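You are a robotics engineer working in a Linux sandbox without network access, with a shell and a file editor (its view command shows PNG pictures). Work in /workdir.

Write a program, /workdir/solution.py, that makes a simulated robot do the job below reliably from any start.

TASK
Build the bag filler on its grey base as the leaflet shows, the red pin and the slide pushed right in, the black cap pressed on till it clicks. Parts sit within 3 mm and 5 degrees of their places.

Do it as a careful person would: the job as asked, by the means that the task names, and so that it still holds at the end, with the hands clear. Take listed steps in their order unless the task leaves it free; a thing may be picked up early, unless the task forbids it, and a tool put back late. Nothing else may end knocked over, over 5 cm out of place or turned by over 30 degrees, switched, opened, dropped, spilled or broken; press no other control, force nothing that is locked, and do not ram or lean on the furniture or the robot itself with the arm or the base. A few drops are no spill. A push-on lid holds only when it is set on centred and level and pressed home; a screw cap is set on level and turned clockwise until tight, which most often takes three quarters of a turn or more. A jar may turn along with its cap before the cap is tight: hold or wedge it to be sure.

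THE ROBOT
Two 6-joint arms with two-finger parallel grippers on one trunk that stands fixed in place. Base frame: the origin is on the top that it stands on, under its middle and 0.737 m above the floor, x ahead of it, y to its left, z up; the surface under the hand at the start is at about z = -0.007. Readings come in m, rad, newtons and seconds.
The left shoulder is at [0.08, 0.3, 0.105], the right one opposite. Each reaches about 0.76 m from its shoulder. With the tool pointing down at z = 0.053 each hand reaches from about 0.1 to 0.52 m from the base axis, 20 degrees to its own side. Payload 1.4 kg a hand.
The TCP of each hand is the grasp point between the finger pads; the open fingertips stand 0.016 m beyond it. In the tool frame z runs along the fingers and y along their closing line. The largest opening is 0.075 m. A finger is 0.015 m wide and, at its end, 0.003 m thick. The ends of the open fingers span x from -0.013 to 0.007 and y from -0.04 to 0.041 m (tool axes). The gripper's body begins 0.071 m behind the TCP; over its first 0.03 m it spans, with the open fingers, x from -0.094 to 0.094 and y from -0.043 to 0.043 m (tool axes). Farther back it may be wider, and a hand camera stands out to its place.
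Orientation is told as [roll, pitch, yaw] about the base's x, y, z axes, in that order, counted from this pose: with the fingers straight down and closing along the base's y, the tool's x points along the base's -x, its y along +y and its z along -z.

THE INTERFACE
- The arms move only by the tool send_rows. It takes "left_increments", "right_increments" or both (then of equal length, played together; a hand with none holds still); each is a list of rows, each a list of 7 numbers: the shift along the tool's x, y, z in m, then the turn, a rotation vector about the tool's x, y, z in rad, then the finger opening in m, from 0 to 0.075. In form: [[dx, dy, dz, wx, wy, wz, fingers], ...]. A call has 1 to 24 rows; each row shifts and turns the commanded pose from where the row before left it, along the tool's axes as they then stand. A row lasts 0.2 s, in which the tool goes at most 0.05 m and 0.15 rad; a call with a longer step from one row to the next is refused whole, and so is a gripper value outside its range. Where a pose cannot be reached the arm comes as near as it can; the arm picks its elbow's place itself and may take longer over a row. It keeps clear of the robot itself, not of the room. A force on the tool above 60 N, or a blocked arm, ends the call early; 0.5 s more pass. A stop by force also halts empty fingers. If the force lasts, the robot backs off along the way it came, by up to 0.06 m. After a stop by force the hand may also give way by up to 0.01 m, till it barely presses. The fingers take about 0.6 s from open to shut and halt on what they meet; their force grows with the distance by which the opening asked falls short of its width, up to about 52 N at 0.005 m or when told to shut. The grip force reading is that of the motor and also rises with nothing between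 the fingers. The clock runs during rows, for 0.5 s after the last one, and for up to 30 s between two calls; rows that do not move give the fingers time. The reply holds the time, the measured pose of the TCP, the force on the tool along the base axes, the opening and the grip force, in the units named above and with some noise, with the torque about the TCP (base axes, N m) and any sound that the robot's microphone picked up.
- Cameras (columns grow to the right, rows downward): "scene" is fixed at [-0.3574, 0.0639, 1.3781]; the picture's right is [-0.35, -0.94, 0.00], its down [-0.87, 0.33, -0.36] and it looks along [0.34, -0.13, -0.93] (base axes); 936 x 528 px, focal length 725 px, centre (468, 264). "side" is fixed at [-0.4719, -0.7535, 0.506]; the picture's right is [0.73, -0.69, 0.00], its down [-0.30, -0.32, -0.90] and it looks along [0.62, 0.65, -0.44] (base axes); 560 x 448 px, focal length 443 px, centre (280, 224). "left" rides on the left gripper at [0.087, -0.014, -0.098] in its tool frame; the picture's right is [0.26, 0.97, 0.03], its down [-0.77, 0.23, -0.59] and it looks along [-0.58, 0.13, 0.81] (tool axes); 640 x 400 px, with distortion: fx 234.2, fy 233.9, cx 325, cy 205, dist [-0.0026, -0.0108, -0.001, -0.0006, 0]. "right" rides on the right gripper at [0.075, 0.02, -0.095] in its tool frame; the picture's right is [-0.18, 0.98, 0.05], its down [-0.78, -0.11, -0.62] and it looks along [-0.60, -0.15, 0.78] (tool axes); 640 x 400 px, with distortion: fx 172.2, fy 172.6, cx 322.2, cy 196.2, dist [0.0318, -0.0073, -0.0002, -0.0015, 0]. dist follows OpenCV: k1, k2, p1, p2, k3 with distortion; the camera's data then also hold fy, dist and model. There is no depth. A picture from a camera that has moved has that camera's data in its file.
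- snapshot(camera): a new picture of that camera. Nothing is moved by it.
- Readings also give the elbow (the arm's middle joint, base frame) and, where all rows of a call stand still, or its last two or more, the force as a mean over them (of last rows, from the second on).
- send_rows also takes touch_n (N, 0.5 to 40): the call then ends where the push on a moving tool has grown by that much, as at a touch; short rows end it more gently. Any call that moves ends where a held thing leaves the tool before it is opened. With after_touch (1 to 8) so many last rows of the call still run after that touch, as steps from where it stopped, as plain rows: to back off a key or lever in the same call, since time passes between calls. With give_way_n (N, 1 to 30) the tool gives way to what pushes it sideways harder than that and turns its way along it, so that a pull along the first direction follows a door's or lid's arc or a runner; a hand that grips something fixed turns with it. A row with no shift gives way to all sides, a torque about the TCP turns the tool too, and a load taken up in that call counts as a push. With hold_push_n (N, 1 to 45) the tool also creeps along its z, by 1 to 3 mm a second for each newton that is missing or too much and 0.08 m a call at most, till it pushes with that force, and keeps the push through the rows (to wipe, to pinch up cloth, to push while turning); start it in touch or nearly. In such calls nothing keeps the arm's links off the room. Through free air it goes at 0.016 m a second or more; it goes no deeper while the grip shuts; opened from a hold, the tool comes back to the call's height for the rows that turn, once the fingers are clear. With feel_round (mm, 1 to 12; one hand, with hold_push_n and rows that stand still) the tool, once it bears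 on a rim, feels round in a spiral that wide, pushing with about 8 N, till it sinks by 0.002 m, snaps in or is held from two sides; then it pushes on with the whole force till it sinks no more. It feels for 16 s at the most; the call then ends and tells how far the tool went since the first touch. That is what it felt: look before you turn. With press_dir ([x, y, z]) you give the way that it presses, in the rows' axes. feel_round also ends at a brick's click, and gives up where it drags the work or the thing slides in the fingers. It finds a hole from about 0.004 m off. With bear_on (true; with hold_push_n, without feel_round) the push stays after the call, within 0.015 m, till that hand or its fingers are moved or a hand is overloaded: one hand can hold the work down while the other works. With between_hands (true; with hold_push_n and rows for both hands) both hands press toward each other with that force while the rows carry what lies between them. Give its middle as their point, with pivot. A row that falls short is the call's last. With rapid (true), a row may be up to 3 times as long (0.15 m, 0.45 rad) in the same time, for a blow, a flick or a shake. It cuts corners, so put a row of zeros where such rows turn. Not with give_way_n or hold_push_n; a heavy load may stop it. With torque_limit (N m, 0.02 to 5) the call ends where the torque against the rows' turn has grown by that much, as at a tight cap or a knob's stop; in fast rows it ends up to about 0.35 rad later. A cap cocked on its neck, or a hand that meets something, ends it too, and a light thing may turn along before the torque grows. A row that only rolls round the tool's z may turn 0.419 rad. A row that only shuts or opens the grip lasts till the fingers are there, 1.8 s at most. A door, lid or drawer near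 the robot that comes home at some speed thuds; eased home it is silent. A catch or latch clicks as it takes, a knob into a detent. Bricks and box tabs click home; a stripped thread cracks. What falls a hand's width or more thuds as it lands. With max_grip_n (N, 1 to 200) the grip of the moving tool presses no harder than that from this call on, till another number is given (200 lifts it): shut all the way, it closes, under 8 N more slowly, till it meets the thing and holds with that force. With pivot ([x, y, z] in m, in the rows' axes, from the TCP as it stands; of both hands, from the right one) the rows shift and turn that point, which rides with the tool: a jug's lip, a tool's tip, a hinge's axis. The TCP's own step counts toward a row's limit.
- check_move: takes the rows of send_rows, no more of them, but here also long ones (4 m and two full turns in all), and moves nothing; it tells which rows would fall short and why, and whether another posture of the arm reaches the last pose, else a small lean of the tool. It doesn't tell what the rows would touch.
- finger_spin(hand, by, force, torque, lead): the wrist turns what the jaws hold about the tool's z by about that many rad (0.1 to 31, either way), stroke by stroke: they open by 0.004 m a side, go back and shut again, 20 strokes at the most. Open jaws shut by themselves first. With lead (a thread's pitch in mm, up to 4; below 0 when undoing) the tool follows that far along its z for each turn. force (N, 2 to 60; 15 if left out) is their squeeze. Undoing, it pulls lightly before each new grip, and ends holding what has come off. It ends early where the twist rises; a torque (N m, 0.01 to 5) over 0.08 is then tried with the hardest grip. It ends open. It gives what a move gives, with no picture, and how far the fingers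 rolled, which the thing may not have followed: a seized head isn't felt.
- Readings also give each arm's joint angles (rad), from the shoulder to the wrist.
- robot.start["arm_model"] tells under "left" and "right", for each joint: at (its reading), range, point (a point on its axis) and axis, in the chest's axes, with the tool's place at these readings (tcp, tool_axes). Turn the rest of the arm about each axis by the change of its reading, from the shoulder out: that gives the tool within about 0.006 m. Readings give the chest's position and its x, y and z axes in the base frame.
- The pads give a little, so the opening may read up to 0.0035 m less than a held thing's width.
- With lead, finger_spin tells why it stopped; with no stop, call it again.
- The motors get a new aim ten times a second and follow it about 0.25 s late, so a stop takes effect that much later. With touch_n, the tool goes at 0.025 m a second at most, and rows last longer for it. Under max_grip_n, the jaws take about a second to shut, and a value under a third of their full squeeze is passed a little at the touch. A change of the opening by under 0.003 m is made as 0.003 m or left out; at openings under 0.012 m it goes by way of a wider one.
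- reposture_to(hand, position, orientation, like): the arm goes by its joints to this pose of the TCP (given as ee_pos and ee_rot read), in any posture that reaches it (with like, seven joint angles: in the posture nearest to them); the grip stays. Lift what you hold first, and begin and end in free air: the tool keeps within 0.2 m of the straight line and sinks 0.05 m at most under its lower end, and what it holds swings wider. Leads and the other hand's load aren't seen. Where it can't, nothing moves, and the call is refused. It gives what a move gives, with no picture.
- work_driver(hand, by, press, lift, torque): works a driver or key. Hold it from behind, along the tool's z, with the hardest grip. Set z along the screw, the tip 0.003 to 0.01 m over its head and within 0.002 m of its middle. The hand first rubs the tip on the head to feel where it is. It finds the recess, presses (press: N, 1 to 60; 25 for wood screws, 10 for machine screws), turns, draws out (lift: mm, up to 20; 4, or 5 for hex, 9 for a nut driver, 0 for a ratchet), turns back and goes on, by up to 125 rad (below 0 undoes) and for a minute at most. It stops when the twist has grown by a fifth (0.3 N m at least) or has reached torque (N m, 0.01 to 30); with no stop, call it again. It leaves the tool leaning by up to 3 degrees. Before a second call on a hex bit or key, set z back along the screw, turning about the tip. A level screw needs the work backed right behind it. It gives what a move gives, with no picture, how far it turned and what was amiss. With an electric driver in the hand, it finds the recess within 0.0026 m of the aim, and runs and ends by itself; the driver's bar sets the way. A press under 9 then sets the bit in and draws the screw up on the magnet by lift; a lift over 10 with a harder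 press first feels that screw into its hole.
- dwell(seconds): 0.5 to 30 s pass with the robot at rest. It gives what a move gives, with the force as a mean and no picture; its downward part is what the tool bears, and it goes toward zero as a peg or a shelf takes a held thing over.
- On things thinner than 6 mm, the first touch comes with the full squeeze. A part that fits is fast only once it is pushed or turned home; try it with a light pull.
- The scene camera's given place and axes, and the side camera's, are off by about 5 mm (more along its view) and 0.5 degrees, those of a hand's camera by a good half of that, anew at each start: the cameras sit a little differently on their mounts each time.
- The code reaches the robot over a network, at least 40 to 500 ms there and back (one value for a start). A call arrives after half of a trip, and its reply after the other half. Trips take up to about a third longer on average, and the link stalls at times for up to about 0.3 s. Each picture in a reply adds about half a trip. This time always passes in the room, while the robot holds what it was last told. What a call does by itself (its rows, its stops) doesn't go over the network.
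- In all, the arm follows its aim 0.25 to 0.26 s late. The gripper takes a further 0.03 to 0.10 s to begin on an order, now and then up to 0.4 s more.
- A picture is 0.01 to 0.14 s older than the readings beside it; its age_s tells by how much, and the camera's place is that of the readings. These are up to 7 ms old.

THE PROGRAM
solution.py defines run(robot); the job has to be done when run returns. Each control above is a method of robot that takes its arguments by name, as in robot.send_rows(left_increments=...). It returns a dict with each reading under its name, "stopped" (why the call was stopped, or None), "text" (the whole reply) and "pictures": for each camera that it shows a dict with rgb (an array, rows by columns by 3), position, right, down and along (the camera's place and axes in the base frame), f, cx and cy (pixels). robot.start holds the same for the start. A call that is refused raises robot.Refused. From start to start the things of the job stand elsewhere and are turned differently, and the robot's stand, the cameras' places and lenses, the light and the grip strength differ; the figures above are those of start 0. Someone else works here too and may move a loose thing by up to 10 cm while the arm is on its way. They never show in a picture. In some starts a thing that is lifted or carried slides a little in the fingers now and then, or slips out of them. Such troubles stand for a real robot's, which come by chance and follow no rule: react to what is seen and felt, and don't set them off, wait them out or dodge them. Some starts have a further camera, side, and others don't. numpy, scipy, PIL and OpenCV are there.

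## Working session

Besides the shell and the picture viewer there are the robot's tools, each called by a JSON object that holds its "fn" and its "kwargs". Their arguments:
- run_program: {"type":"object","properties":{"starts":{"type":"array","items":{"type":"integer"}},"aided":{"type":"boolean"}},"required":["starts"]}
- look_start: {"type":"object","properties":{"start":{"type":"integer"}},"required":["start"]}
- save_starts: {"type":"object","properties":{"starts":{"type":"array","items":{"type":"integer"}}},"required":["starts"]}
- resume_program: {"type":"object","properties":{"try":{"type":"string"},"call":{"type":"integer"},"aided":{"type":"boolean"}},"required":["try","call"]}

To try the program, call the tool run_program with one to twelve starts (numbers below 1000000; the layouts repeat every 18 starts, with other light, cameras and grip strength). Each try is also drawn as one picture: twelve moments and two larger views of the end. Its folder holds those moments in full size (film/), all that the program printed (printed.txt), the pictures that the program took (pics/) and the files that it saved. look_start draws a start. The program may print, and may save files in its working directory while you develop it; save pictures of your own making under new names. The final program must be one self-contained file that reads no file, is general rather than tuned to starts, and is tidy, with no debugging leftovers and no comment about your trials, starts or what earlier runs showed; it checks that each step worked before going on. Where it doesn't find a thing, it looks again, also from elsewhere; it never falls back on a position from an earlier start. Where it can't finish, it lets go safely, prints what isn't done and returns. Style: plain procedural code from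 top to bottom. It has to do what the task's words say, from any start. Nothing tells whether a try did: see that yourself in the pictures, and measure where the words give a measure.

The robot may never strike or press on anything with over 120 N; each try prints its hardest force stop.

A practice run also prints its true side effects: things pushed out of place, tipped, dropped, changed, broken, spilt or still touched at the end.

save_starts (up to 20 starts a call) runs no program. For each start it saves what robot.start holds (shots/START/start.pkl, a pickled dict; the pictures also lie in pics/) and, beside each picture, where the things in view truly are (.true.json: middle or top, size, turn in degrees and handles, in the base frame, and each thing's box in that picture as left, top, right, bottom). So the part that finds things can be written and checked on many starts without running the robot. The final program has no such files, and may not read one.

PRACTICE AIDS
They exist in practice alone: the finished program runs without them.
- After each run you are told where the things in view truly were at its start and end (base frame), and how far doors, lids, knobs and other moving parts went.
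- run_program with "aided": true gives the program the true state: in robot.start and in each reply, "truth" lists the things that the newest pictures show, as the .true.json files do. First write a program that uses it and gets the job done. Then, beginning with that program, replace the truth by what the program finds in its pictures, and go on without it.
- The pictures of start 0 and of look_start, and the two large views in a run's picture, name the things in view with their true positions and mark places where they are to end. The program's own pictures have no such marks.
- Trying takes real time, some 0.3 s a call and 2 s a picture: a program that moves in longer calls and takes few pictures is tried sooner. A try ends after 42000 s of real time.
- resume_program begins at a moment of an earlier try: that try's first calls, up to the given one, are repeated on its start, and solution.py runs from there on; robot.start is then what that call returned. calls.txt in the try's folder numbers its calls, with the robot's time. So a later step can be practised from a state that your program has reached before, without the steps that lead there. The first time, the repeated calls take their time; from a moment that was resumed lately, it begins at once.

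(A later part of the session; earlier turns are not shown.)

```bash
cd /workdir/dev; cat p3_arm.py p3a_cam.py p4_world.py
```

```text
# ---------------------------------------------------------------- the arms
# Joints, from the shoulder: swing, shoulder, elbow, wrist pitch, wrist yaw, roll. All functions take batches.

HANDS = {"left": 1.0, "right": -1.0}
OTHER = {"left": "right", "right": "left"}
LOWEST = np.array([-2.55, -1.0, -1.12, -1.53, -1.53, -2.05])
HIGHEST = np.array([2.55, 2.05, 1.48, 1.53, 1.53, 2.05])
AXES = (2, 1, 1, 1, 2, 0)
LINKS = np.array([[0, 0, 0], [0.02, 0, 0], [0, 0, 0.264], [0.245, 0, 0.06], [0.074, 0, 0], [0, 0, 0]])
TOOL = pose_of([[0, 0, 1], [0, 1, 0], [-1, 0, 0]], [0.1663, 0, -0.044])
ROOT = {hand: shift(0.06, 0.3 * side, 0.105) for hand, side in HANDS.items()}


def shoulder(hand):
    return ROOT[hand][:3, 3]


def link_poses(start, joints):
    """Poses of the six links and of the tool, for an arm whose root has the pose start."""
    poses = [start]
    for link, axis, angle in zip(LINKS, AXES, np.moveaxis(joints, -1, 0)):
        step = np.tile(shift(link), np.shape(angle) + (1, 1))
        i, j = (axis + 1) % 3, (axis + 2) % 3
        step[..., i, i] = step[..., j, j] = np.cos(angle)
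        step[..., j, i], step[..., i, j] = np.sin(angle), -np.sin(angle)
        poses.append(poses[-1] @ step)
    return poses[1:] + [poses[-1] @ TOOL]


def tool_pose(start, joints):
    return link_poses(start, joints)[-1]


def joints_for(start, poses):
    """Joint angles that give these tool poses, elbow up; where the arm is too short, the elbow is out of range."""
    last = inv(start) @ poses @ inv(TOOL)
    x, y, z = np.moveaxis(last[..., :3, 3], -1, 0)
    swing = np.arctan2(y, x)
    cos, sin = np.cos(swing)[..., None], np.sin(swing)[..., None]
    ahead, across = cos * last[..., 0, :] + sin * last[..., 1, :], cos * last[..., 1, :] - sin * last[..., 0, :]
    pitch = (np.arctan2(-last[..., 2, 0], ahead[..., 0]) + 1.6) % (2 * np.pi) - 1.6
    r, z = np.hypot(x, y) - 0.02 - 0.074 * np.cos(pitch), z + 0.074 * np.sin(pitch)
    upper, lower = LINKS[2, 2], np.linalg.norm(LINKS[3])
    bend = np.arccos(np.clip((r * r + z * z - upper ** 2 - lower ** 2) / (2 * upper * lower), -1, 1))
    lean = np.arctan2(r, z) - np.arctan2(lower * np.sin(bend), upper + lower * np.cos(bend))
    elbow = bend - np.arctan2(LINKS[3, 0], LINKS[3, 2])
    return np.stack([swing, lean, elbow, pitch - lean - elbow, np.arcsin(np.clip(across[..., 0], -1, 1)),
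                     np.arctan2(-across[..., 2], across[..., 1])], -1)


def torques_for(hand, joints, point, forces):
    """The joint torques that make a point of the tool press with the forces."""
    links = link_poses(ROOT[hand], joints)
    points = (links[-1][..., :3, :3] @ point[..., None])[..., 0] + links[-1][..., :3, 3]
    return np.stack([(np.cross(p[..., :3, axis], points - p[..., :3, 3]) * forces).sum(-1) for p, axis in zip(links, AXES)], -1)


def joint_room(joints):
    """How far the joint nearest to an end of its range is from it."""
    return np.minimum(joints - LOWEST, HIGHEST - joints).min(-1)


def read_pose(reply, hand):
    axes = Rotation.from_euler("xyz", reply[hand + "_ee_rot"]).as_matrix() @ np.diag([-1, 1, -1])
    return pose_of(axes, reply[hand + "_ee_pos"])


# ---------------------------------------------------------------- pictures

def blurred(image, width):
    return cv2.GaussianBlur(image, (0, 0), width)


def view_of(picture):
    """A picture with its lens and the pose of its camera as reported."""
    axes = np.array([picture["right"], picture["down"], picture["along"]], float).T
    return {"tone": np.sqrt(blurred(picture["rgb"].astype(np.float32), 0.6) + 8) * 8,
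            "pose": pose_of(Rotation.from_matrix(axes).as_matrix(), picture["position"]),
            "f": np.array([picture["f"], picture.get("fy", picture["f"])]),
            "centre": np.array([picture["cx"], picture["cy"]]) - 0.5, "dist": picture.get("dist", np.zeros(5))}


def project(view, points):
    """Pixels of points given in the camera's frame."""
    k1, k2, p1, p2, k3 = view["dist"]
    depth = np.maximum(points[..., 2], 1e-4)
    x, y = points[..., 0] / depth, points[..., 1] / depth
    r2 = np.minimum(x * x + y * y, 1.3 * float(np.sum((view["centre"] / view["f"]) ** 2)))
    gain = 1 + r2 * (k1 + r2 * (k2 + r2 * k3))
    bent = np.stack([x * gain + 2 * p1 * x * y + p2 * (r2 + 2 * x * x),
                     y * gain + 2 * p2 * x * y + p1 * (r2 + 2 * y * y)], -1)
    return bent * view["f"] + view["centre"]


def in_picture(view, pixels, border=3):
    return np.all((pixels > border) & (pixels < np.array(view["tone"].shape[1::-1]) - 1 - border), -1)


def sample(image, pixels):
    pixels = np.clip(pixels, -9999, 9999).astype(np.float32)
    return cv2.remap(image, pixels[..., 0], pixels[..., 1], cv2.INTER_CUBIC, borderMode=cv2.BORDER_REPLICATE)


def edge_offsets(view, pixels, normals, span):
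    """Along each normal: the offsets, in pixels, of the edges in the picture, and their strengths from 0 to 1."""
    steps = np.arange(-span - 1, span + 1.01, 0.5)
    along = normals[:, ::-1] * [1, -1]
    colours = sum(sample(view["tone"], (pixels + side * along)[:, None] + steps[:, None] * normals[:, None])
                  for side in (-1.2, 0, 1.2)) / 3
    slope = np.linalg.norm(colours[:, 2:] - colours[:, :-2], axis=2)
    left, middle, right = slope[:, :-2], slope[:, 1:-1], slope[:, 2:]
    peak = (middle > left) & (middle >= right)
    offsets = steps[2:-2] + 0.25 * np.clip((left - right) / np.minimum(left - 2 * middle + right, -1e-6), -1, 1)
    return offsets, peak * middle ** 2 / (middle ** 2 + 3.0 ** 2)


# ---------------------------------------------------------------- what is believed about the world
# Every thing, camera and arm's root has a pose in its parent's frame. Each arm has a fixed error and a changing play
# in every joint. One Kalman filter holds the errors of all these, six numbers each.

ARM_ERRORS = [hand + kind for hand in HANDS for kind in (" error", " play")]
NODES = ARM_ERRORS + ["left root", "right root", "left camera", "right camera", "scene camera", "table"] + list(BODY)
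SLOT = {name: slice(6 * i, 6 * i + 6) for i, name in enumerate(NODES)}
JOINT_ERROR = np.radians([0.4, 0.4, 0.4, 2.0, 2.5, 3.5])
JOINT_PLAY = np.radians([0.13, 0.13, 0.15, 0.3, 0.3, 0.3])
BENDING = np.radians([0, 0.1, 0.07, 0.4, 0.8, 0])
ASIDE = np.array([0.0, 0.0, -5.0])


def spread(x, y, z, about_x, about_y, about_z):
    """Standard deviations given in mm and degrees."""
    return np.r_[np.array([x, y, z]) * MM, np.radians([about_x, about_y, about_z])]


def new_world(robot):
    world = {"robot": robot, "parent": {}, "value": {}, "cov": np.zeros((6 * len(NODES),) * 2), "read": {},
             "aim": {}, "opening": {}, "jaws": {}, "mount": {}, "built": ["base"], "doubtful": {"base", *PARTS},
             "failed": {hand: [] for hand in HANDS}, "fallen": {}, "clicked": False, "dice": np.random.default_rng(0)}
    for hand in HANDS:
        world["read"][hand] = world["aim"][hand] = read_pose(robot.start, hand)
        world["jaws"][hand] = 0.075
        world["opening"][hand] = robot.start[hand + "_opening"]
        world["mount"][hand] = inv(world["read"][hand]) @ view_of(robot.start["pictures"][hand])["pose"]
        believe(world, hand + " error", None, np.zeros(6), JOINT_ERROR)
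        believe(world, hand + " play", None, np.zeros(6), JOINT_PLAY)
        believe(world, hand + " root", None, ROOT[hand], spread(12, 6, 6, 0.5, 1, 0))
        believe(world, hand + " camera", hand, world["mount"][hand], spread(3.5, 2.5, 3.5, 0.3, 0.3, 0.3))
        for ahead in (0.27, 0.45):
            reads_true_at(world, hand, shift(ahead, shoulder(hand)[1], 0.08) @ turn(1, np.pi))
    believe(world, "scene camera", None, view_of(robot.start["pictures"]["scene"])["pose"], spread(5, 5, 9, .5, .5, .5))
    believe(world, "table", None, shift(0, 0, -0.005), spread(0, 0, 5, 0, 0, 0))
    for name in BODY:
        believe(world, name, "table", shift(ASIDE + (0.3, 0, 0)), np.zeros(6))
    return world


def believe(world, name, parent, value, deviations):
    """Sets a belief anew, apart from all others."""
    world["parent"][name], world["value"][name] = parent, value
    world["cov"][SLOT[name], :] = world["cov"][:, SLOT[name]] = 0
    world["cov"][SLOT[name], SLOT[name]] = np.diag(deviations ** 2)


def doubt(world, name, deviations, about=None):
    """Makes a belief less sure, along its parent's axes; turns are about its origin or a point of the parent."""
    lever = np.eye(6)
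    if about is not None:
        lever[:3, 3:] = np.cross(np.eye(3), world["value"][name][:3, 3] - about).T
    world["cov"][SLOT[name], SLOT[name]] += lever @ np.diag(deviations ** 2) @ lever.T


def joint_error(world, hand):
    return world["value"][hand + " error"] + world["value"][hand + " play"]


def root(world, hand):
    return world["value"][hand + " root"]


def droop(hand, joints):
    """How far the hand's weight bends the joints past their readings."""
    return BENDING * torques_for(hand, joints, np.array([-0.03, 0, -0.1]), 10 * DOWN)


@lru_cache(64)
def drooping_joints(hand, read):
    joints = joints_for(ROOT[hand], np.reshape(read, (4, 4)))
    return joints + droop(hand, joints)


def true_joints(world, hand):
    return drooping_joints(hand, tuple(world["read"][hand].ravel())) + joint_error(world, hand)


def where(world, name):
    """The pose of a thing, camera or hand in the robot's base frame."""
    if name is None:
        return np.eye(4)
    if name in HANDS:
        return tool_pose(root(world, name), true_joints(world, name))
    return where(world, world["parent"][name]) @ world["value"][name]


def influence(world, name):
    """How each error of the filter moves the named pose: rows of velocity at the origin, then of spin."""
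    if name in HANDS:
        result = influence(world, name + " root")
        links = link_poses(root(world, name), true_joints(world, name))
        screws = np.array([np.r_[np.cross(p[:3, 3], p[:3, axis]), p[:3, axis]] for p, axis in zip(links, AXES)]).T
        result[:, SLOT[name + " error"]] = result[:, SLOT[name + " play"]] = screws
        return result
    if name is None:
        return np.zeros((6, len(world["cov"])))
    result = influence(world, world["parent"][name])
    result[:, SLOT[name]] = own_influence(world, name)
    return result


def own_influence(world, name):
    axes, origin = where(world, world["parent"][name])[:3, :3], where(world, name)[:3, 3]
    return np.block([[axes, np.cross(origin, axes.T).T], [np.zeros((3, 3)), axes]])


def corrected(world, step):
    """A copy of the world with its errors changed by the step."""
    values = {name: value + step[SLOT[name]] if name in ARM_ERRORS else nudged(value, step[SLOT[name]])
              for name, value in world["value"].items()}
    return {**world, "value": values}


def attach(world, name, parent):
    """Makes a thing ride on another parent from now on, where it is and as surely as that is known."""
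    pose, relative = where(world, name), influence(world, name) - influence(world, parent)
    world["parent"][name], world["value"][name] = parent, inv(where(world, parent)) @ pose
    change = np.eye(len(world["cov"]))
    change[SLOT[name]] = np.linalg.solve(own_influence(world, name), relative)
    world["cov"] = change @ world["cov"] @ change.T


def learn(world, rows, misses, deviations):
    """Takes in that combinations (rows) of the filter's errors amount to the misses."""
    gain = world["cov"] @ rows.T @ np.linalg.inv(rows @ world["cov"] @ rows.T + np.diag(np.square(deviations)))
    world["value"] = corrected(world, gain @ misses)["value"]
    world["cov"] = world["cov"] - gain @ rows @ world["cov"]


def moving(rows, point):
    """From rows of influence, those that tell how the point is shifted."""
    return rows[:3] + np.cross(rows[3:].T, point).T


def reads_true_at(world, hand, pose):
    """Takes in that the arm's errors about cancel for the tool's place at this pose."""
    there = {**world, "read": {hand: pose}}
    learn(world, moving(influence(there, hand), pose[:3, 3]), (pose - where(there, hand))[:3, 3], [3 * MM] * 3)


def errors_of(name):
    """The rows that pick out a thing's own six errors."""
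    return np.eye(6 * len(NODES))[SLOT[name]]


def note_hand(world, hand, pose):
    """Takes in a new reading of the hand's pose. The play in its joints is forgotten as they move."""
    moved = np.ptp(joints_for(ROOT[hand], np.array([pose, world["read"][hand]])), axis=0).max()
    kept, slot = np.exp(-moved / 0.6), SLOT[hand + " play"]
    world["read"][hand] = pose
    world["value"][hand + " play"] = world["value"][hand + " play"] * kept
    world["cov"][slot, :] *= kept
    world["cov"][:, slot] *= kept
    doubt(world, hand + " play", JOINT_PLAY * np.sqrt(1 - kept ** 2))


def at_readings(world, read):
    """A copy of the world, with the hands at these readings."""
    other = {**world, **{key: world[key].copy() for key in ("value", "parent", "cov", "read")}}
    for hand in HANDS:
        note_hand(other, hand, read[hand])
    return other


def forget(world, name):
    """Sets a thing, with all that rides on it, aside: far under the spot where it last was."""
    believe(world, name, "table", shift(where(world, name)[:3, 3] * [1, 1, 0] + ASIDE), np.zeros(6))


def known(world, name):
    return where(world, name)[2, 3] > ASIDE[2] / 2


def placed(world, leave_out=()):
    """All things whose place is known, as (body, pose)."""
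    return [(BODY[name], where(world, name)) for name in BODY if known(world, name) and name not in leave_out]


def gripper(pose, opening):
    return [(FINGER[side], pose @ shift(0, side * opening / 2, 0)) for side in FINGER] + [(PALM, pose)]


def arm_links(world, hand):
    return list(zip(ARM_LINKS, link_poses(root(world, hand), true_joints(world, hand))))
```

{"fn": "run_program", "kwargs": {"starts": [200,201,202,203,204,205,206,207,208]}}

```text
start 200: the program ran to its end; ended at 984 s after 456 calls; force stops 0; side effects: none; picture: runs/037_start200/film.png
truly, at the start (base frame, m): filler base middle [0.338, 0.083, 0.026], turned -102.0 degrees; spill dish middle [0.314, -0.229, 0.006], turned 61.0 degrees; filler column middle [0.5, 0.419, 0.088], turned 123.0 degrees; red locking pin middle [0.373, 0.423, 0.02], turned -102.0 degrees; filler head middle [0.38, 0.268, 0.03], turned 168.0 degrees; bag spout middle [0.168, -0.041, 0.023], turned -120.0 degrees; portion slide middle [0.159, -0.163, 0.017], turned -170.0 degrees; slide cover middle [0.459, -0.024, 0.007], turned -105.0 degrees; cracker hopper middle [0.461, -0.285, 0.038], turned -136.0 degrees; hopper lid middle [0.352, -0.077, 0.01], turned -124.0 degrees; column cap middle [0.201, 0.366, 0.003], turned 27.0 degrees; filler parts board middle [0.455, 0.334, 0.011], turned -102.0 degrees; insulating bar middle [0.234, -0.374, 0.002], turned -20.0 degrees; black arm grip middle [0.446, -0.493, 0.004], turned -60.0 degrees; jaw cover middle [0.221, -0.436, 0.001], turned -24.0 degrees; brass terminal nut middle [0.173, -0.485, 0.002], turned -66.0 degrees
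truly, at the end (base frame, m): filler base middle [0.338, 0.083, 0.026], turned -102.0 degrees; spill dish middle [0.293, 0.072, 0.018], turned 78.0 degrees; filler column middle [0.383, 0.13, 0.092], turned 78.0 degrees; red locking pin middle [0.377, 0.131, 0.029], turned -102.0 degrees; filler head middle [0.346, 0.09, 0.125], turned -102.0 degrees; bag spout middle [0.293, 0.071, 0.093], turned -57.0 degrees; portion slide middle [0.374, 0.055, 0.145], turned -102.0 degrees; slide cover middle [0.367, 0.055, 0.157], turned -102.0 degrees; cracker hopper middle [0.367, 0.055, 0.194], turned -105.0 degrees; hopper lid middle [0.367, 0.054, 0.243], turned -136.0 degrees; column cap middle [0.383, 0.129, 0.175], turned -44.0 degrees
the bag filler is built

start 201: the program ran to its end; ended at 1176 s after 515 calls; force stops 0; side effects: none; picture: runs/037_start201/film.png
truly, at the start (base frame, m): filler base middle [0.336, 0.051, 0.026], turned -99.0 degrees; spill dish middle [0.475, 0.08, 0.006], turned 85.0 degrees; filler column middle [0.385, 0.192, 0.08], turned -10.0 degrees; red locking pin middle [0.343, 0.396, 0.02], turned -99.0 degrees; filler head middle [0.404, 0.304, 0.036], turned -107.0 degrees; bag spout middle [0.215, -0.066, 0.023], turned -173.0 degrees; portion slide middle [0.31, -0.226, 0.017], turned 154.0 degrees; slide cover middle [0.109, 0.057, 0.007], turned -90.0 degrees; cracker hopper middle [0.543, -0.255, 0.038], turned 113.0 degrees; hopper lid middle [0.452, -0.117, 0.01], turned -101.0 degrees; column cap middle [0.261, 0.393, 0.003], turned -97.0 degrees; filler parts board middle [0.43, 0.312, 0.011], turned -99.0 degrees; insulating bar middle [0.288, -0.4, 0.002], turned 5.0 degrees; black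 arm grip middle [0.443, -0.461, 0.004], turned -127.0 degrees; jaw cover middle [0.192, -0.468, 0.001], turned -21.0 degrees; brass terminal nut middle [0.243, -0.569, 0.002], turned -61.0 degrees
truly, at the end (base frame, m): filler base middle [0.342, 0.05, 0.026], turned -101.0 degrees; spill dish middle [0.297, 0.037, 0.018], turned -100.0 degrees; filler column middle [0.387, 0.096, 0.092], turned 79.0 degrees; red locking pin middle [0.381, 0.098, 0.029], turned -100.0 degrees; filler head middle [0.35, 0.056, 0.124], turned -101.0 degrees; bag spout middle [0.297, 0.038, 0.092], turned -126.0 degrees; portion slide middle [0.378, 0.02, 0.144], turned -101.0 degrees; slide cover middle [0.372, 0.022, 0.156], turned -101.0 degrees; cracker hopper middle [0.371, 0.021, 0.193], turned 145.0 degrees; hopper lid middle [0.37, 0.019, 0.242], turned -82.0 degrees; column cap middle [0.386, 0.095, 0.175], turned -166.0 degrees
the bag filler is built

start 202: the program ran to its end; ended at 1240 s after 597 calls; force stops 0; side effects: none; picture: runs/037_start202/film.png
truly, at the start (base frame, m): filler base middle [0.343, 0.332, 0.023], turned -95.0 degrees; spill dish middle [0.158, 0.262, 0.003], turned -97.0 degrees; filler column middle [0.338, 0.743, 0.077], turned -55.0 degrees; red locking pin middle [0.286, 0.655, 0.017], turned -91.0 degrees; filler head middle [0.427, 0.531, 0.033], turned 44.0 degrees; bag spout middle [0.176, 0.396, 0.02], turned -47.0 degrees; portion slide middle [0.309, 0.11, 0.014], turned 142.0 degrees; slide cover middle [0.488, 0.355, 0.004], turned 81.0 degrees; cracker hopper middle [0.488, 0.011, 0.035], turned -134.0 degrees; hopper lid middle [0.454, 0.126, 0.007], turned 113.0 degrees; column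 cap middle [0.083, 0.604, 0.0], turned -71.0 degrees; brass terminal nut middle [0.335, -0.242, -0.001], turned -136.0 degrees; heating element middle [0.426, -0.397, 0.015], turned -74.0 degrees; element board middle [0.426, -0.397, 0.005], turned -74.0 degrees; jaw cover middle [0.365, -0.172, -0.002], turned -8.0 degrees; brass terminal nut middle [0.241, -0.298, -0.001], turned -81.0 degrees
truly, at the end (base frame, m): filler base middle [0.343, 0.332, 0.023], turned -95.0 degrees; spill dish middle [0.299, 0.315, 0.015], turned -95.0 degrees; filler column middle [0.382, 0.383, 0.089], turned -95.0 degrees; red locking pin middle [0.375, 0.384, 0.026], turned -94.0 degrees; filler head middle [0.35, 0.339, 0.122], turned -95.0 degrees; bag spout middle [0.299, 0.315, 0.09], turned -126.0 degrees; portion slide middle [0.382, 0.307, 0.142], turned -95.0 degrees; slide cover middle [0.376, 0.307, 0.154], turned 85.0 degrees; cracker hopper middle [0.376, 0.305, 0.191], turned -95.0 degrees; hopper lid middle [0.375, 0.303, 0.24], turned 138.0 degrees; column cap middle [0.382, 0.382, 0.172], turned -166.0 degrees
the bag filler is built

start 203: the program ran to its end; ended at 988 s after 458 calls; force stops 0; side effects: none; picture: runs/037_start203/film.png
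truly, at the start (base frame, m): filler base middle [0.258, -0.026, 0.024], turned 82.0 degrees; spill dish middle [0.408, -0.134, 0.004], turned -85.0 degrees; filler column middle [0.564, 0.217, 0.078], turned 73.0 degrees; red locking pin middle [0.282, 0.289, 0.018], turned -96.0 degrees; filler head middle [0.365, 0.205, 0.034], turned -105.0 degrees; bag spout middle [0.056, -0.105, 0.021], turned 149.0 degrees; portion slide middle [0.216, -0.406, 0.015], turned -178.0 degrees; slide cover middle [0.214, -0.194, 0.005], turned 38.0 degrees; cracker hopper middle [0.429, -0.407, 0.036], turned -154.0 degrees; hopper lid middle [0.385, -0.265, 0.008], turned 29.0 degrees; column cap middle [0.115, 0.15, 0.001], turned -169.0 degrees; filler parts board middle [0.373, 0.21, 0.009], turned -96.0 degrees; insulating bar middle [0.25, -0.508, 0.0], turned -7.0 degrees; black arm grip middle [0.47, -0.55, 0.002], turned -101.0 degrees; filler leaflet middle [0.611, -0.075, 0.126], turned -96.0 degrees; jaw cover middle [0.213, -0.553, -0.001], turned -9.0 degrees
truly, at the end (base frame, m): filler base middle [0.258, -0.026, 0.024], turned 82.0 degrees; spill dish middle [0.303, -0.011, 0.016], turned -98.0 degrees; filler column middle [0.216, -0.075, 0.09], turned 82.0 degrees; red locking pin middle [0.221, -0.076, 0.027], turned 79.0 degrees; filler head middle [0.25, -0.032, 0.122], turned 82.0 degrees; bag spout middle [0.302, -0.011, 0.09], turned -114.0 degrees; portion slide middle [0.22, 0.002, 0.143], turned 82.0 degrees; slide cover middle [0.226, 0.0, 0.155], turned 82.0 degrees; cracker hopper middle [0.226, 0.001, 0.192], turned -70.0 degrees; hopper lid middle [0.226, 0.001, 0.241], turned 96.0 degrees; column cap middle [0.216, -0.074, 0.173],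 turned 168.0 degrees
the bag filler is built

start 204: the simulator could not run this start; take another

start 205: the program ran to its end; ended at 910 s after 447 calls; force stops 0; side effects: none; picture: runs/037_start205/film.png
truly, at the start (base frame, m): filler base middle [0.29, 0.255, 0.029], turned -93.0 degrees; spill dish middle [0.453, 0.231, 0.009], turned -81.0 degrees; filler column middle [0.415, 0.33, 0.083], turned 42.0 degrees; red locking pin middle [0.19, 0.657, 0.023], turned -101.0 degrees; filler head middle [0.365, 0.606, 0.038], turned -8.0 degrees; bag spout middle [0.161, 0.183, 0.026], turned 15.0 degrees; portion slide middle [0.183, -0.08, 0.02], turned -148.0 degrees; slide cover middle [0.12, 0.059, 0.01], turned -25.0 degrees; cracker hopper middle [0.347, -0.118, 0.041], turned -96.0 degrees; hopper lid middle [0.338, 0.086, 0.013], turned -31.0 degrees; column cap middle [0.155, 0.494, 0.014], turned -1.0 degrees; black arm grip middle [0.448, -0.224, 0.007], turned -63.0 degrees; brass terminal nut middle [0.295, -0.327, 0.005], turned -96.0 degrees; jaw cover middle [0.262, -0.267, 0.004], turned -6.0 degrees; insulating bar middle [0.275, -0.207, 0.005], turned -14.0 degrees; heating element middle [0.353, -0.472, 0.021], turned -113.0 degrees
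truly, at the end (base frame, m): filler base middle [0.29, 0.255, 0.029], turned -93.0 degrees; spill dish middle [0.246, 0.237, 0.021], turned -93.0 degrees; filler column middle [0.328, 0.307, 0.095], turned 87.0 degrees; red locking pin middle [0.323, 0.308, 0.032], turned -97.0 degrees; filler head middle [0.298, 0.262, 0.127], turned -93.0 degrees; bag spout middle [0.247, 0.237, 0.095], turned 42.0 degrees; portion slide middle [0.33, 0.231, 0.148], turned -94.0 degrees; slide cover middle [0.324, 0.231, 0.16], turned 87.0 degrees; cracker hopper middle [0.324, 0.23, 0.197], turned -66.0 degrees; hopper lid middle [0.324, 0.229, 0.246], turned -19.0 degrees; column cap middle [0.328, 0.306, 0.178], turned -49.0 degrees
the bag filler is built

start 206: the program ran to its end; ended at 1111 s after 492 calls; force stops 0; side effects: none; picture: runs/037_start206/film.png
truly, at the start (base frame, m): filler base middle [0.274, -0.122, 0.02], turned -107.0 degrees; spill dish middle [0.423, -0.228, 0.0], turned -105.0 degrees; filler column middle [0.45, -0.041, 0.074], turned 58.0 degrees; red locking pin middle [0.318, 0.24, 0.014], turned -110.0 degrees; filler head middle [0.35, 0.144, 0.03], turned -120.0 degrees; bag spout middle [0.083, -0.097, 0.017], turned 107.0 degrees; portion slide middle [0.123, -0.485, 0.011], turned -126.0 degrees; slide cover middle [0.192, -0.343, 0.001], turned -151.0 degrees; cracker hopper middle [0.336, -0.52, 0.032], turned 55.0 degrees; hopper lid middle [0.378, -0.378, 0.004], turned 156.0 degrees; column cap middle [0.149, 0.153, -0.003], turned -60.0 degrees; filler parts board middle [0.388, 0.141, 0.005], turned -110.0 degrees; filler leaflet middle [0.601, -0.193, 0.123], turned -98.0 degrees; insulating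 bar middle [0.208, -0.6, -0.004], turned -9.0 degrees; black arm grip middle [0.415, -0.687, -0.001], turned -53.0 degrees; jaw cover middle [0.171, -0.664, -0.004], turned 0.0 degrees
truly, at the end (base frame, m): filler base middle [0.274, -0.122, 0.02], turned -107.0 degrees; spill dish middle [0.228, -0.129, 0.012], turned -107.0 degrees; filler column middle [0.323, -0.08, 0.086], turned 73.0 degrees; red locking pin middle [0.318, -0.077, 0.024], turned -110.0 degrees; filler head middle [0.283, -0.117, 0.119], turned -107.0 degrees; bag spout middle [0.227, -0.129, 0.087], turned 17.0 degrees; portion slide middle [0.307, -0.155, 0.139], turned -107.0 degrees; slide cover middle [0.301, -0.154, 0.151], turned -107.0 degrees; cracker hopper middle [0.301, -0.155, 0.188], turned 126.0 degrees; hopper lid middle [0.302, -0.157, 0.237], turned -161.0 degrees; column cap middle [0.323, -0.081, 0.169], turned -77.0 degrees
the bag filler is built

start 207: the program ran to its end; ended at 888 s after 367 calls; force stops 0; side effects: none; picture: runs/037_start207/film.png
truly, at the start (base frame, m): filler base middle [0.245, 0.31, 0.023], turned -91.0 degrees; spill dish middle [0.191, 0.123, 0.003], turned -74.0 degrees; filler column middle [0.312, 0.617, 0.085], turned -105.0 degrees; red locking pin middle [0.166, 0.627, 0.017], turned -95.0 degrees; filler head middle [0.289, 0.447, 0.033], turned 72.0 degrees; bag spout middle [0.075, 0.124, 0.02], turned 120.0 degrees; portion slide middle [0.174, 0.016, 0.014], turned -90.0 degrees; slide cover middle [0.381, 0.373, 0.004], turned -179.0 degrees; cracker hopper middle [0.405, -0.044, 0.035], turned -154.0 degrees; hopper lid middle [0.372, 0.16, 0.007], turned 68.0 degrees; column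 cap middle [0.068, 0.511, 0.0], turned -91.0 degrees; black arm grip middle [0.402, -0.205, 0.001], turned -91.0 degrees; filler leaflet middle [0.537, 0.387, 0.125], turned -88.0 degrees; heating element middle [0.387, -0.423, 0.015], turned -98.0 degrees; element board middle [0.387, -0.423, 0.005], turned -98.0 degrees; brass terminal nut middle [0.268, -0.265, -0.001], turned -134.0 degrees
truly, at the end (base frame, m): filler base middle [0.204, 0.291, 0.023], turned -93.0 degrees; spill dish middle [0.161, 0.273, 0.015], turned 87.0 degrees; filler column middle [0.242, 0.344, 0.089], turned -93.0 degrees; red locking pin middle [0.237, 0.345, 0.026], turned -97.0 degrees; filler head middle [0.211, 0.299, 0.121], turned -93.0 degrees; bag spout middle [0.075, 0.124, 0.02], turned 120.0 degrees; portion slide middle [0.174, 0.016, 0.014], turned -90.0 degrees; slide cover middle [0.381, 0.373, 0.004], turned -179.0 degrees; cracker hopper middle [0.405, -0.044, 0.035], turned -154.0 degrees; hopper lid middle [0.372, 0.16, 0.007], turned 68.0 degrees; column cap middle [0.241, 0.343, 0.172], turned 161.0 degrees
not in place: spout, slide, cover, hopper, lid

start 208: the program ran to its end; ended at 1233 s after 542 calls; force stops 0; side effects: none; picture: runs/037_start208/film.png
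truly, at the start (base frame, m): filler base middle [0.32, 0.288, 0.026], turned -96.0 degrees; spill dish middle [0.456, 0.297, 0.006], turned -88.0 degrees; filler column middle [0.49, 0.605, 0.088], turned 106.0 degrees; red locking pin middle [0.287, 0.628, 0.02], turned -106.0 degrees; filler head middle [0.386, 0.476, 0.036], turned 71.0 degrees; bag spout middle [0.133, 0.199, 0.023], turned 104.0 degrees; portion slide middle [0.134, 0.062, 0.017], turned 9.0 degrees; slide cover middle [0.327, 0.028, 0.007], turned 51.0 degrees; cracker hopper middle [0.43, -0.094, 0.038], turned -71.0 degrees; hopper lid middle [0.443, 0.06, 0.01], turned -174.0 degrees; column cap middle [0.136, 0.474, 0.003], turned 160.0 degrees; black arm grip middle [0.502, -0.252, 0.004], turned -65.0 degrees; brass terminal nut middle [0.265, -0.303, 0.002], turned -104.0 degrees; heating element middle [0.375, -0.442, 0.018], turned -99.0 degrees; jaw cover middle [0.267, -0.254, 0.001], turned -1.0 degrees; element board middle [0.375, -0.442, 0.008], turned -99.0 degrees
truly, at the end (base frame, m): filler base middle [0.32, 0.287, 0.026], turned -97.0 degrees; spill dish middle [0.276, 0.272, 0.018], turned -96.0 degrees; filler column middle [0.361, 0.337, 0.092], turned 83.0 degrees; red locking pin middle [0.356, 0.339, 0.029], turned -100.0 degrees; filler head middle [0.328, 0.294, 0.124], turned -97.0 degrees; bag spout middle [0.277, 0.272, 0.093], turned -67.0 degrees; portion slide middle [0.359, 0.261, 0.145], turned -97.0 degrees; slide cover middle [0.353, 0.262, 0.157], turned 83.0 degrees; cracker hopper middle [0.352, 0.26, 0.194], turned -30.0 degrees; hopper lid middle [0.353, 0.258, 0.243], turned -151.0 degrees; column cap middle [0.361, 0.336, 0.175], turned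 64.0 degrees
the head has slipped out of the fingers
the bag filler is built
```

View /workdir/runs/037_start207/film.png

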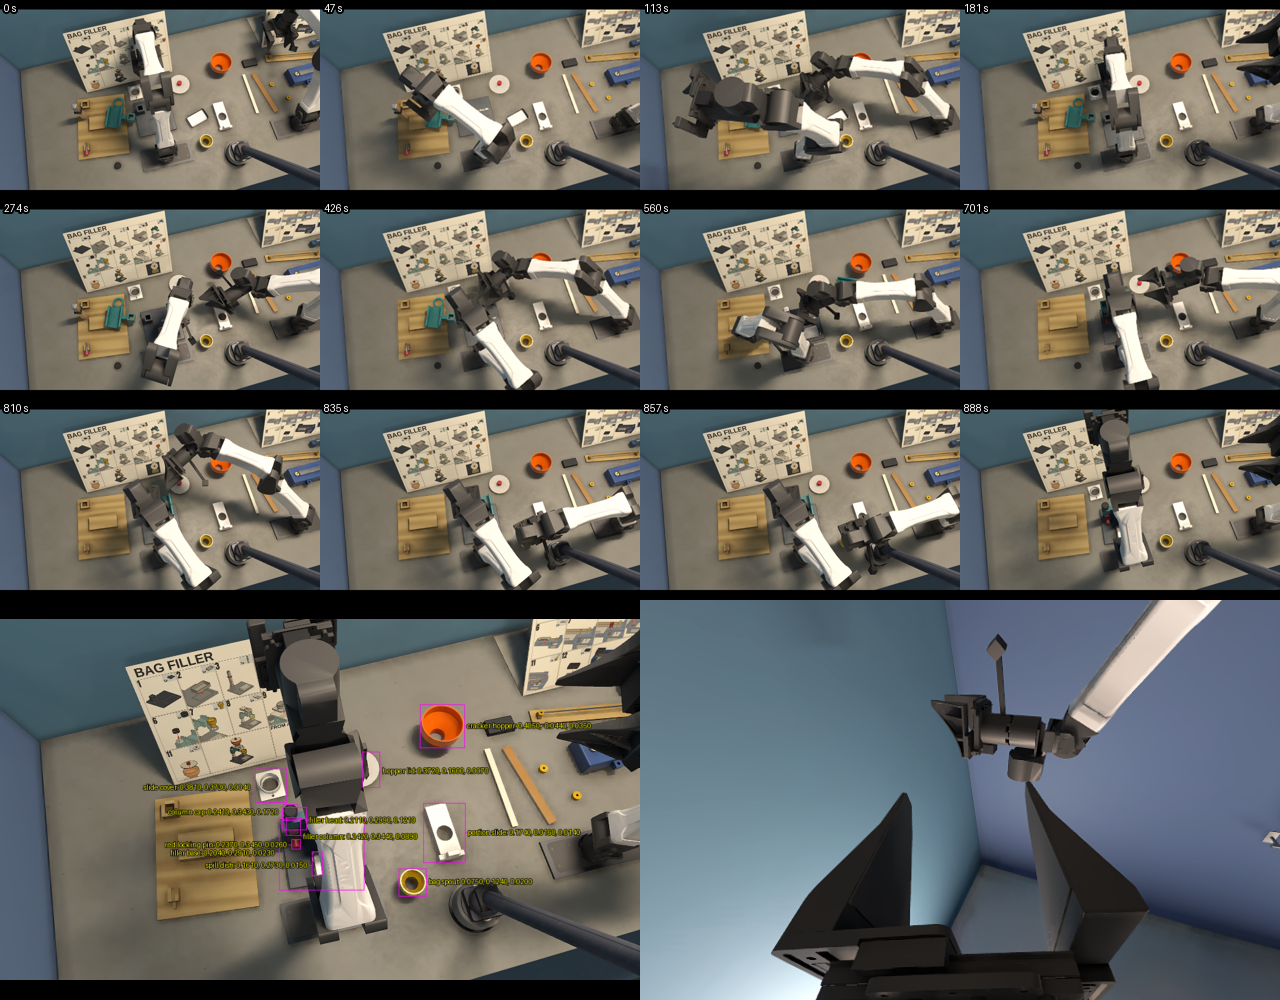

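```bash
cd /workdir/runs/037_start207; ls; cat printed.txt; tail -40 calls.txt | cut -c1-160; ls pics | tail -30
```

```text
calls.txt
film
film.png
pics
printed.txt
solution.py
not in place: spout, slide, cover, hopper, lid
328 806.6 s snapshot
329 807.2 s snapshot
330 810.0 s snapshot
331 814.0 s send_rows
332 814.4 s snapshot
333 817.8 s snapshot
334 819.7 s send_rows
335 820.1 s snapshot
336 823.4 s snapshot
337 826.2 s send_rows
338 826.6 s snapshot
339 829.6 s snapshot
340 831.6 s send_rows
341 832.0 s snapshot
342 835.1 s snapshot
343 837.2 s send_rows
344 837.6 s snapshot
345 840.9 s snapshot
346 843.0 s send_rows
347 843.4 s snapshot
348 846.8 s snapshot
349 848.5 s send_rows
350 848.9 s snapshot
351 852.3 s snapshot
352 853.9 s send_rows
353 854.3 s snapshot
354 857.2 s snapshot
355 859.0 s send_rows
356 859.4 s snapshot
357 862.5 s snapshot
358 864.3 s send_rows
359 864.7 s snapshot
360 867.9 s snapshot
361 870.4 s send_rows
362 870.8 s snapshot
363 874.2 s snapshot
364 876.8 s send_rows
365 877.2 s snapshot
366 883.8 s send_rows
367 887.8 s send_rows
384_right.json
384_right.png
385_scene.json
385_scene.png
387_right.json
387_right.png
388_scene.json
388_scene.png
390_right.json
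390_right.png
391_scene.json
391_scene.png
393_right.json
393_right.png
394_scene.json
394_scene.png
396_right.json
396_right.png
397_scene.json
397_scene.png
399_right.json
399_right.png
400_scene.json
400_scene.png
402_right.json
402_right.png
403_scene.json
403_scene.png
405_right.json
405_right.png
```

```bash
cd /workdir/dev; cat p9_grips.py
```

```text
# ---------------------------------------------------------------- where each part goes and how it may be held

def about_z(count):
    return turn(2, np.arange(count) * 2 * np.pi / count)


def grips(point, heading, width, most, cost=0.0, best=0, frame=np.eye(4)):
    """Ways to pinch a point (mm), closing along a heading in the frame's xy plane, tilted by up to most degrees."""
    level = shift(np.array(point) * MM) @ frame @ turn(2, np.radians(heading - 90)) @ turn(1, np.pi)
    return [{"pose": level @ turn(2, flip) @ turn(1, np.radians(tilt)) @ shift(0, 0, -depth * MM), "width": width * MM,
             "opening": min(75, width + spare) * MM, "cost": cost + extra + ((abs(tilt) - best) / 45) ** 2}
            for flip in (0, np.pi) for tilt in range(-most, most + 1, 8)
            for depth, spare, extra in ((8, 22, 0), (8, 13, 0.2), (11, 10, 0.7))]


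def place(parent, origin, depth, symmetry, holds, axes=np.eye(4), way=UP, tip=0, lean=0, reach=0,
          sides=((1, 1, 0), (1, -1, 0), (-1, 1, 0), (-1, -1, 0)), push=((0, 0, 0), DOWN, 0), shorts=(0,)):
    """A part's pose on its parent and how it gets there; mm, degrees and newtons.

    It comes in against the way, over the depth. Its leading end lies at the height tip and enters leaning toward one
    of the sides, where its edge has that reach (below 0 for a sleeve). It is let go short of its place, by as little of
    the shorts as there is room for, and then pushed home: at a point, in a direction and with a force."""
    return {"parent": parent, "pose": shift(np.array(origin) * MM) @ axes, "depth": depth * MM, "way": np.array(way),
            "turns": about_z(symmetry), "grips": sum(holds, []), "tip": UP * tip * MM, "lean": np.radians(lean),
            "reach": reach * MM, "sides": unit(np.array(sides, float)), "button": np.array(push[0]) * MM,
            "push": np.array(push[1], float), "force": push[2], "shorts": shift(-np.outer(shorts, push[1]) * MM)}


PARTS = {
    "dish": place("base", (20, -42, 12), 3.3, 2, [grips((x, 0, 15), 90, 56, 48, abs(x) / 40) for x in (0, -22, 22)]
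                  + [grips((44.5, 0, 15), 0, 1, 48, 1.2), grips((0, 27.5, 15), 90, 1, 48, 1.2)], lean=4, reach=48),
    "column": place("base", (-55, 35, 12), 48, 2,
                    [grips((0, 0, 132), heading, 20, 80, best=25) for heading in (0, 90)]
                    + [grips((0, 0, z), heading, 20, 96, cost, 60) for z, cost in ((80, 0.3), (68, 0.6)) for heading in (0, 90)],
                    lean=6, reach=14),
    "pin": place("base", (-55, 3.7, 34), 39, 36,
                 [grips((0, 0, z), 0, 18, 72, cost, 25, turn(0, np.pi / 2)) for z, cost in ((6, 0), (3, 0.2))]
                 + [grips((0, 0, 27), 90, 54, 0, 2, 0, turn(0, np.pi / 2))],
                 turn(0, -np.pi / 2), (0, -1, 0), tip=54, push=((0, 0, 0), UP, 3), shorts=(3, 6, 9, 12, 16, 20)),
    "head": place("column", (0, 0, 85), 51, 1,
                  [grips((0, 0, 62), 0, 30.8, 48, 1.5), grips((0, 0, 48), 90, 30.8, 56, 2)]
                  + [grips((x, y, 45), 0, 7.7, 48, cost) for x, y, cost in ((46.5, -27, 0), (46.5, 27, 1), (104.2, -20, 0.5))],
                  tip=22.2, lean=6, reach=-14),
    "cap": place("column", (0, 0, 158), 10, 24, [grips((0, 0, 12), 90, 28, 48)], lean=6, reach=-6,
                 push=((0, 0, 14), DOWN, 48)),
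    "spout": place("head", (75.3, -77.2, -27), 34, 24, [grips((0, 0, 46), 90, 54, 56)], lean=3, reach=16),
    "slide": place("head", (75.3, 0.6, 31.8), 20.7, 1, [grips((0, -51, 33), 90, 11, 48), grips((0, -51, 33), 0, 26.6, 48, 0.5)],
                   lean=4, reach=24, sides=((1, 0, 0), (-1, 0, 0)), push=((0, -57, 25), (0, 1, 0), 3), shorts=(5,)),
    "cover": place("head", (75.3, 0, 54.2), 10.3, 2, [grips((0, 0, 17.5), heading, 47.2, 48) for heading in range(0, 180, 20)]),
    "hopper": place("cover", (0, 0, 5.1), 17, 24, [grips((46.6, 0, 76), 0, 3, 56)], lean=3, reach=20),
    "lid": place("hopper", (0, 0, 77.7), 6.3, 24, [grips((0, 0, 22), 90, 20, 48)], lean=2, reach=43),
}
TURNING_GRIPS = {name: sum([grips(*pinch, 180, 1, 120) for pinch in pinches], []) for name, pinches in {
    "dish": [((0, 0, 7), 90, 56)], "head": [((0, 0, 35), 90, 30.8), ((104.2, 0, 42), 0, 7.7)], "cap": [((0, 0, 4), 90, 28)],
    "spout": [((0, 0, 12), 90, 32)], "slide": [((0, -10, 8), 0, 48.4), ((0, -51, 33), 90, 11)],
    "cover": [((0, 0, 2), 90, 60), ((0, 0, 15), 0, 47.2)], "hopper": [((0, 0, 10), 90, 40.4)], "lid": [((0, 0, 20), 90, 20)]}.items()}
RETREAT = shift(np.outer([0, 0.015, 0.045], DOWN))
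BACK = RETREAT[-1]
HOVER = 0.02


def symmetry(name):
    return 4 if name == "column" else len(PARTS[name]["turns"]) if name in PARTS else 1


def rest_poses(name):
    """The ways in which the thing can lie on a level top, the upright one first."""
    body = BODY[name]
    if name not in PARTS:
        return [np.eye(4)]
    middle, downs = body["inside"].mean(0), [DOWN]
    faces = ConvexHull(body["corners"]).equations
    heights = -faces @ np.r_[middle, 1]
    for down, height in sorted(zip(faces[:, :3], heights), key=lambda face: face[1]):
        rocked = unit(down + 0.15 * unit(np.cross(down, np.random.default_rng(0).normal(size=(40, 3)))))
        steady_there = (((body["corners"] - middle) @ rocked.T).max(0) > height - 0.25 * MM).all()
        if steady_there and (apply(about_z(symmetry(name)), np.array(downs)) @ down).max() < 0.97:
            downs.append(down)
    poses = [pose_of(Rotation.align_vectors([DOWN], [down])[0].as_matrix()) for down in downs]
    return [shift(0, 0, -apply(pose, body["corners"])[:, 2].min()) @ pose for pose in poses]


def goal_of(world, name):
    """Where the part belongs; a parent that is not built yet counts as built."""
    parent = PARTS[name]["parent"]
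    below = where(world, parent) if parent in world["built"] else goal_of(world, parent)
    return below @ PARTS[name]["pose"]


def way_out(world, name):
    return where(world, "base")[:3, :3] @ PARTS[name]["way"]


def entries(world, name):
    """The poses in which the part may be let go at its place, the lifts that take it out of there, and their costs."""
    part, goal, way = PARTS[name], goal_of(world, name), way_out(world, name)
    poses = goal @ part["shorts"]
    out = (poses - goal)[:, :3, 3] @ way
    return poses, np.outer(part["depth"] - out + HOVER, way), (out / 0.011) ** 3


def usable_grips(world, hand, name):
    """The grips in which nothing but the pads touches the part; there are further ones for a part that has tipped over.

    They cost more where the fingers pass close by it, and where the camera misses what lies before its leading end."""
    part, body, result = PARTS[name], [(BODY[name], np.eye(4))], []
    view, before = view_of(world["robot"].start["pictures"][hand]), part["tip"] - 0.025 * part["way"] @ part["pose"][:3, :3]
    for grip in part["grips"] + (TURNING_GRIPS.get(name, []) if where(world, name)[2, 2] < 0.5 else []):
        shut, wide = (hand_balls(world, hand, opening) for opening in (grip["width"] + 5 * MM, grip["opening"]))
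        beside = gaps(body, apply(grip["pose"] @ RETREAT, wide[:, :3]), wide[:, 3]).min()
        clear = gaps(body, apply(grip["pose"], shut[:, :3]), shut[:, 3])
        if beside > MM and clear > 0.3 * MM:
            sees = in_picture(view, project(view, apply(inv(grip["pose"] @ world["mount"][hand]), [before])))[0]
            extra = shortage(beside, 6 * MM) + 4 * shortage(clear, 1.5 * MM) + 1.2 * (not sees)
            result.append({**grip, "hand": hand, "cost": grip["cost"] + extra})
    return result


def shortage(gap, ample):
    return np.maximum(1 - gap / ample, 0) ** 2


def failure_costs(world, hand, tools):
    """A cost for tool poses that are like those at which something has failed."""
    return sum(2.5 * np.exp(-2 * (((tools - pose) * [1, 1, 1, 15]) ** 2).sum((1, 2))) for pose in world["failed"][hand])


def tool_costs(world, grip, tools, lifts, things, spare, margin):
    """What it costs to work at each tool pose, and to draw back or to lift from there; inf without reach or room."""
    hand, stages = grip["hand"], np.concatenate([tools @ RETREAT[:, None], [shift(lifts) @ tools, tools]])
    joints = joints_for(root(world, hand), stages)
    slack, strain = joint_room(joints - joint_error(world, hand)).min(0), (joints[0] / [4, 3, 9, 9, 1.5, 3.5]) ** 2
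    free = np.tile(np.where(slack > spare, 1.0, -1.0), (len(stages), 1))
    wide, shut = (hand_balls(world, hand, grip[key]) for key in ("opening", "width"))
    for stage in (0, 2, 3, 1, 4):
        left = free.min(0) > margin
        if left.any():
            free[stage, left] = room(world, hand, joints[stage, left], wide if stage < len(RETREAT) else shut, things)
    costs = (strain.sum(1) + 3 * np.maximum(0.25 - slack, 0) + shortage(free[1::2].min(0), 0.012)
             + 1.5 * shortage(free.min(0), 0.005) + 4 * (free.min(0) < MM) + failure_costs(world, hand, tools))
    return np.where(free.min(0) > margin, costs, np.inf)


def work_costs(world, name, holds, poses, lifts, spare=0.08, margin=MM):
    """What it costs to hold the part at the poses and move it by their lifts; by grip, pose and symmetric turn."""
    things, turns = surroundings(world, [name]), PARTS[name]["turns"]
    costs, kinds = np.zeros((len(holds), len(poses), len(turns))), [(grip["hand"], grip["opening"]) for grip in holds]
    for kind in set(kinds):
        alike = [i for i in range(len(holds)) if kinds[i] == kind]
        for some in np.array_split(alike, min(len(alike), costs[alike].size // 1500 + 1)):
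            tools = poses[:, None] @ turns @ np.array([holds[i]["pose"] for i in some])[:, None, None]
            moves = np.broadcast_to(np.reshape(lifts, (-1, 1, 3)), tools.shape[:3] + (3,))
            costs[some] = tool_costs(world, holds[some[0]], tools.reshape(-1, 4, 4), moves.reshape(-1, 3), things,
                                     spare, margin).reshape(tools.shape[:3])
    return costs


def free_spots(world, name, any_side=False):
    """Some poses in which the part can be set down on free table within reach, on its handiest side or on any."""
    body, things, rests, result = BODY[name], surroundings(world, [name])[:-1], rest_poses(name), []
    spots = np.array([(x, y, 0) for x in np.arange(0.14, 0.57, 0.03) for y in np.arange(-0.21, 0.61, 0.03)])
    spots = spots[(spots[:, 1] > world["rightmost"]) & (np.linalg.norm(np.abs(spots) - shoulder("left"), axis=1) < 0.52)]
    for rest in rests if any_side else [rests[name in ("head", "pin")]]:
        poses = shift(spots)[:, None] @ about_z(12) @ shift(-apply(rest, body["middle"]) * [1, 1, 0]) @ rest
        poses = where(world, "table") @ world["dice"].permutation(poses.reshape(-1, 4, 4))
        skin = apply(rest, np.vstack([body["skin"], body["inside"][:200]]))
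        footprint = apply(inv(rest), thinned(np.vstack([skin, skin * [1, 1, 0]]), 0.015))
        free = gaps(things, apply(poses, footprint), 0.0, 0.025)
        result.append(poses[np.argsort(-free)[:min(120, (free > 0.016).sum())]])
    return np.concatenate(result) @ world["dice"].choice(about_z(symmetry(name)), sum(map(len, result)))


def detour_costs(world, name, holds, taking, giving, spots, shun):
    """By grip and spot, the cost of setting the part down there and taking it on to its place with one or two new grips."""
    count, prices = min(120, 900 // len(PARTS[name]["turns"])), np.array([grip["cost"] for grip in holds])
    some = np.unique([np.argsort(np.minimum(costs, 99) + world["dice"].uniform(0, 1.5, len(holds)))[:count] for costs in (taking, giving)])
    there = np.full((len(holds), len(spots)), np.inf)
    there[some] = work_costs(world, name, [holds[i] for i in some], spots, UP * 0.04).min(2) + 1.5
    for _ in range(2):
        onward = (there + giving[:, None]).min(0)
        giving = np.minimum(giving, (there + onward).min(1) + prices + 2)
    for point in shun:
        onward += 30 * shortage(np.linalg.norm(apply(spots, BODY[name]["corners"]) - point, axis=2).min(1), 0.15)
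    return taking[:, None] + there + onward


def plan_carry(world, name, shun=()):
    """The best way to take the part to its place, or to a spot from which a new grip can take it on.

    With points to shun, it is always a spot, far from them. Gives the cost, which is inf where there is no way, the
    grip, the symmetric turn of the part that goes with it, and the spot if there is one."""
    holds = [grip for hand in HANDS for grip in usable_grips(world, hand, name)]
    prices, (poses, lifts, outs) = np.array([grip["cost"] for grip in holds]), entries(world, name)
    lift = UP * 0.05 if world["parent"][name] == "table" else lifts[0]
    here = work_costs(world, name, holds, where(world, name)[None], lift, 0.06, -4 * MM)[:, 0]
    taking = here.min(1) + prices
    giving = 1.5 * ((work_costs(world, name, holds, poses, lifts).min(2) + outs).min(1) + prices)
    best = (here.min(1) + giving).argmin()
    cost, stop = np.inf if len(shun) else here[best].min() + giving[best], []
    for any_side, extra in ((False, 3.5), (True, 10)):
        spots = free_spots(world, name, any_side) if cost > taking.min() + giving.min() + extra else []
        totals = detour_costs(world, name, holds, taking, giving, spots, shun) if len(spots) else np.array(np.inf)
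        totals = totals + any_side * WEIGHT.get(name, 0)
        if totals.min() < cost:
            cost, best, stop = totals.min(), totals.min(1).argmin(), spots[[totals.min(0).argmin()]]
    return {"cost": cost, "hand": holds[best]["hand"], "grip": holds[best], "lift": lift, "spots": stop,
            "twist": PARTS[name]["turns"][here[best].argmin()]}


def destination(world, name, plan, poses, lifts, prices=0):
    """The best of the poses for letting go of the part as it is now held, or None. Turns the part's frame to suit."""
    grip = {**plan["grip"], "pose": inv(world["value"][name])}
    costs = work_costs(world, name, [grip], poses, lifts, 0.02, -1.5 * MM)[0] + np.reshape(prices, (-1, 1))
    pose, twist = np.unravel_index(costs.argmin(), costs.shape)
    if not np.isfinite(costs.min()):
        return None
    world["value"][name] = world["value"][name] @ inv(PARTS[name]["turns"][twist])
    return poses[pose]
```

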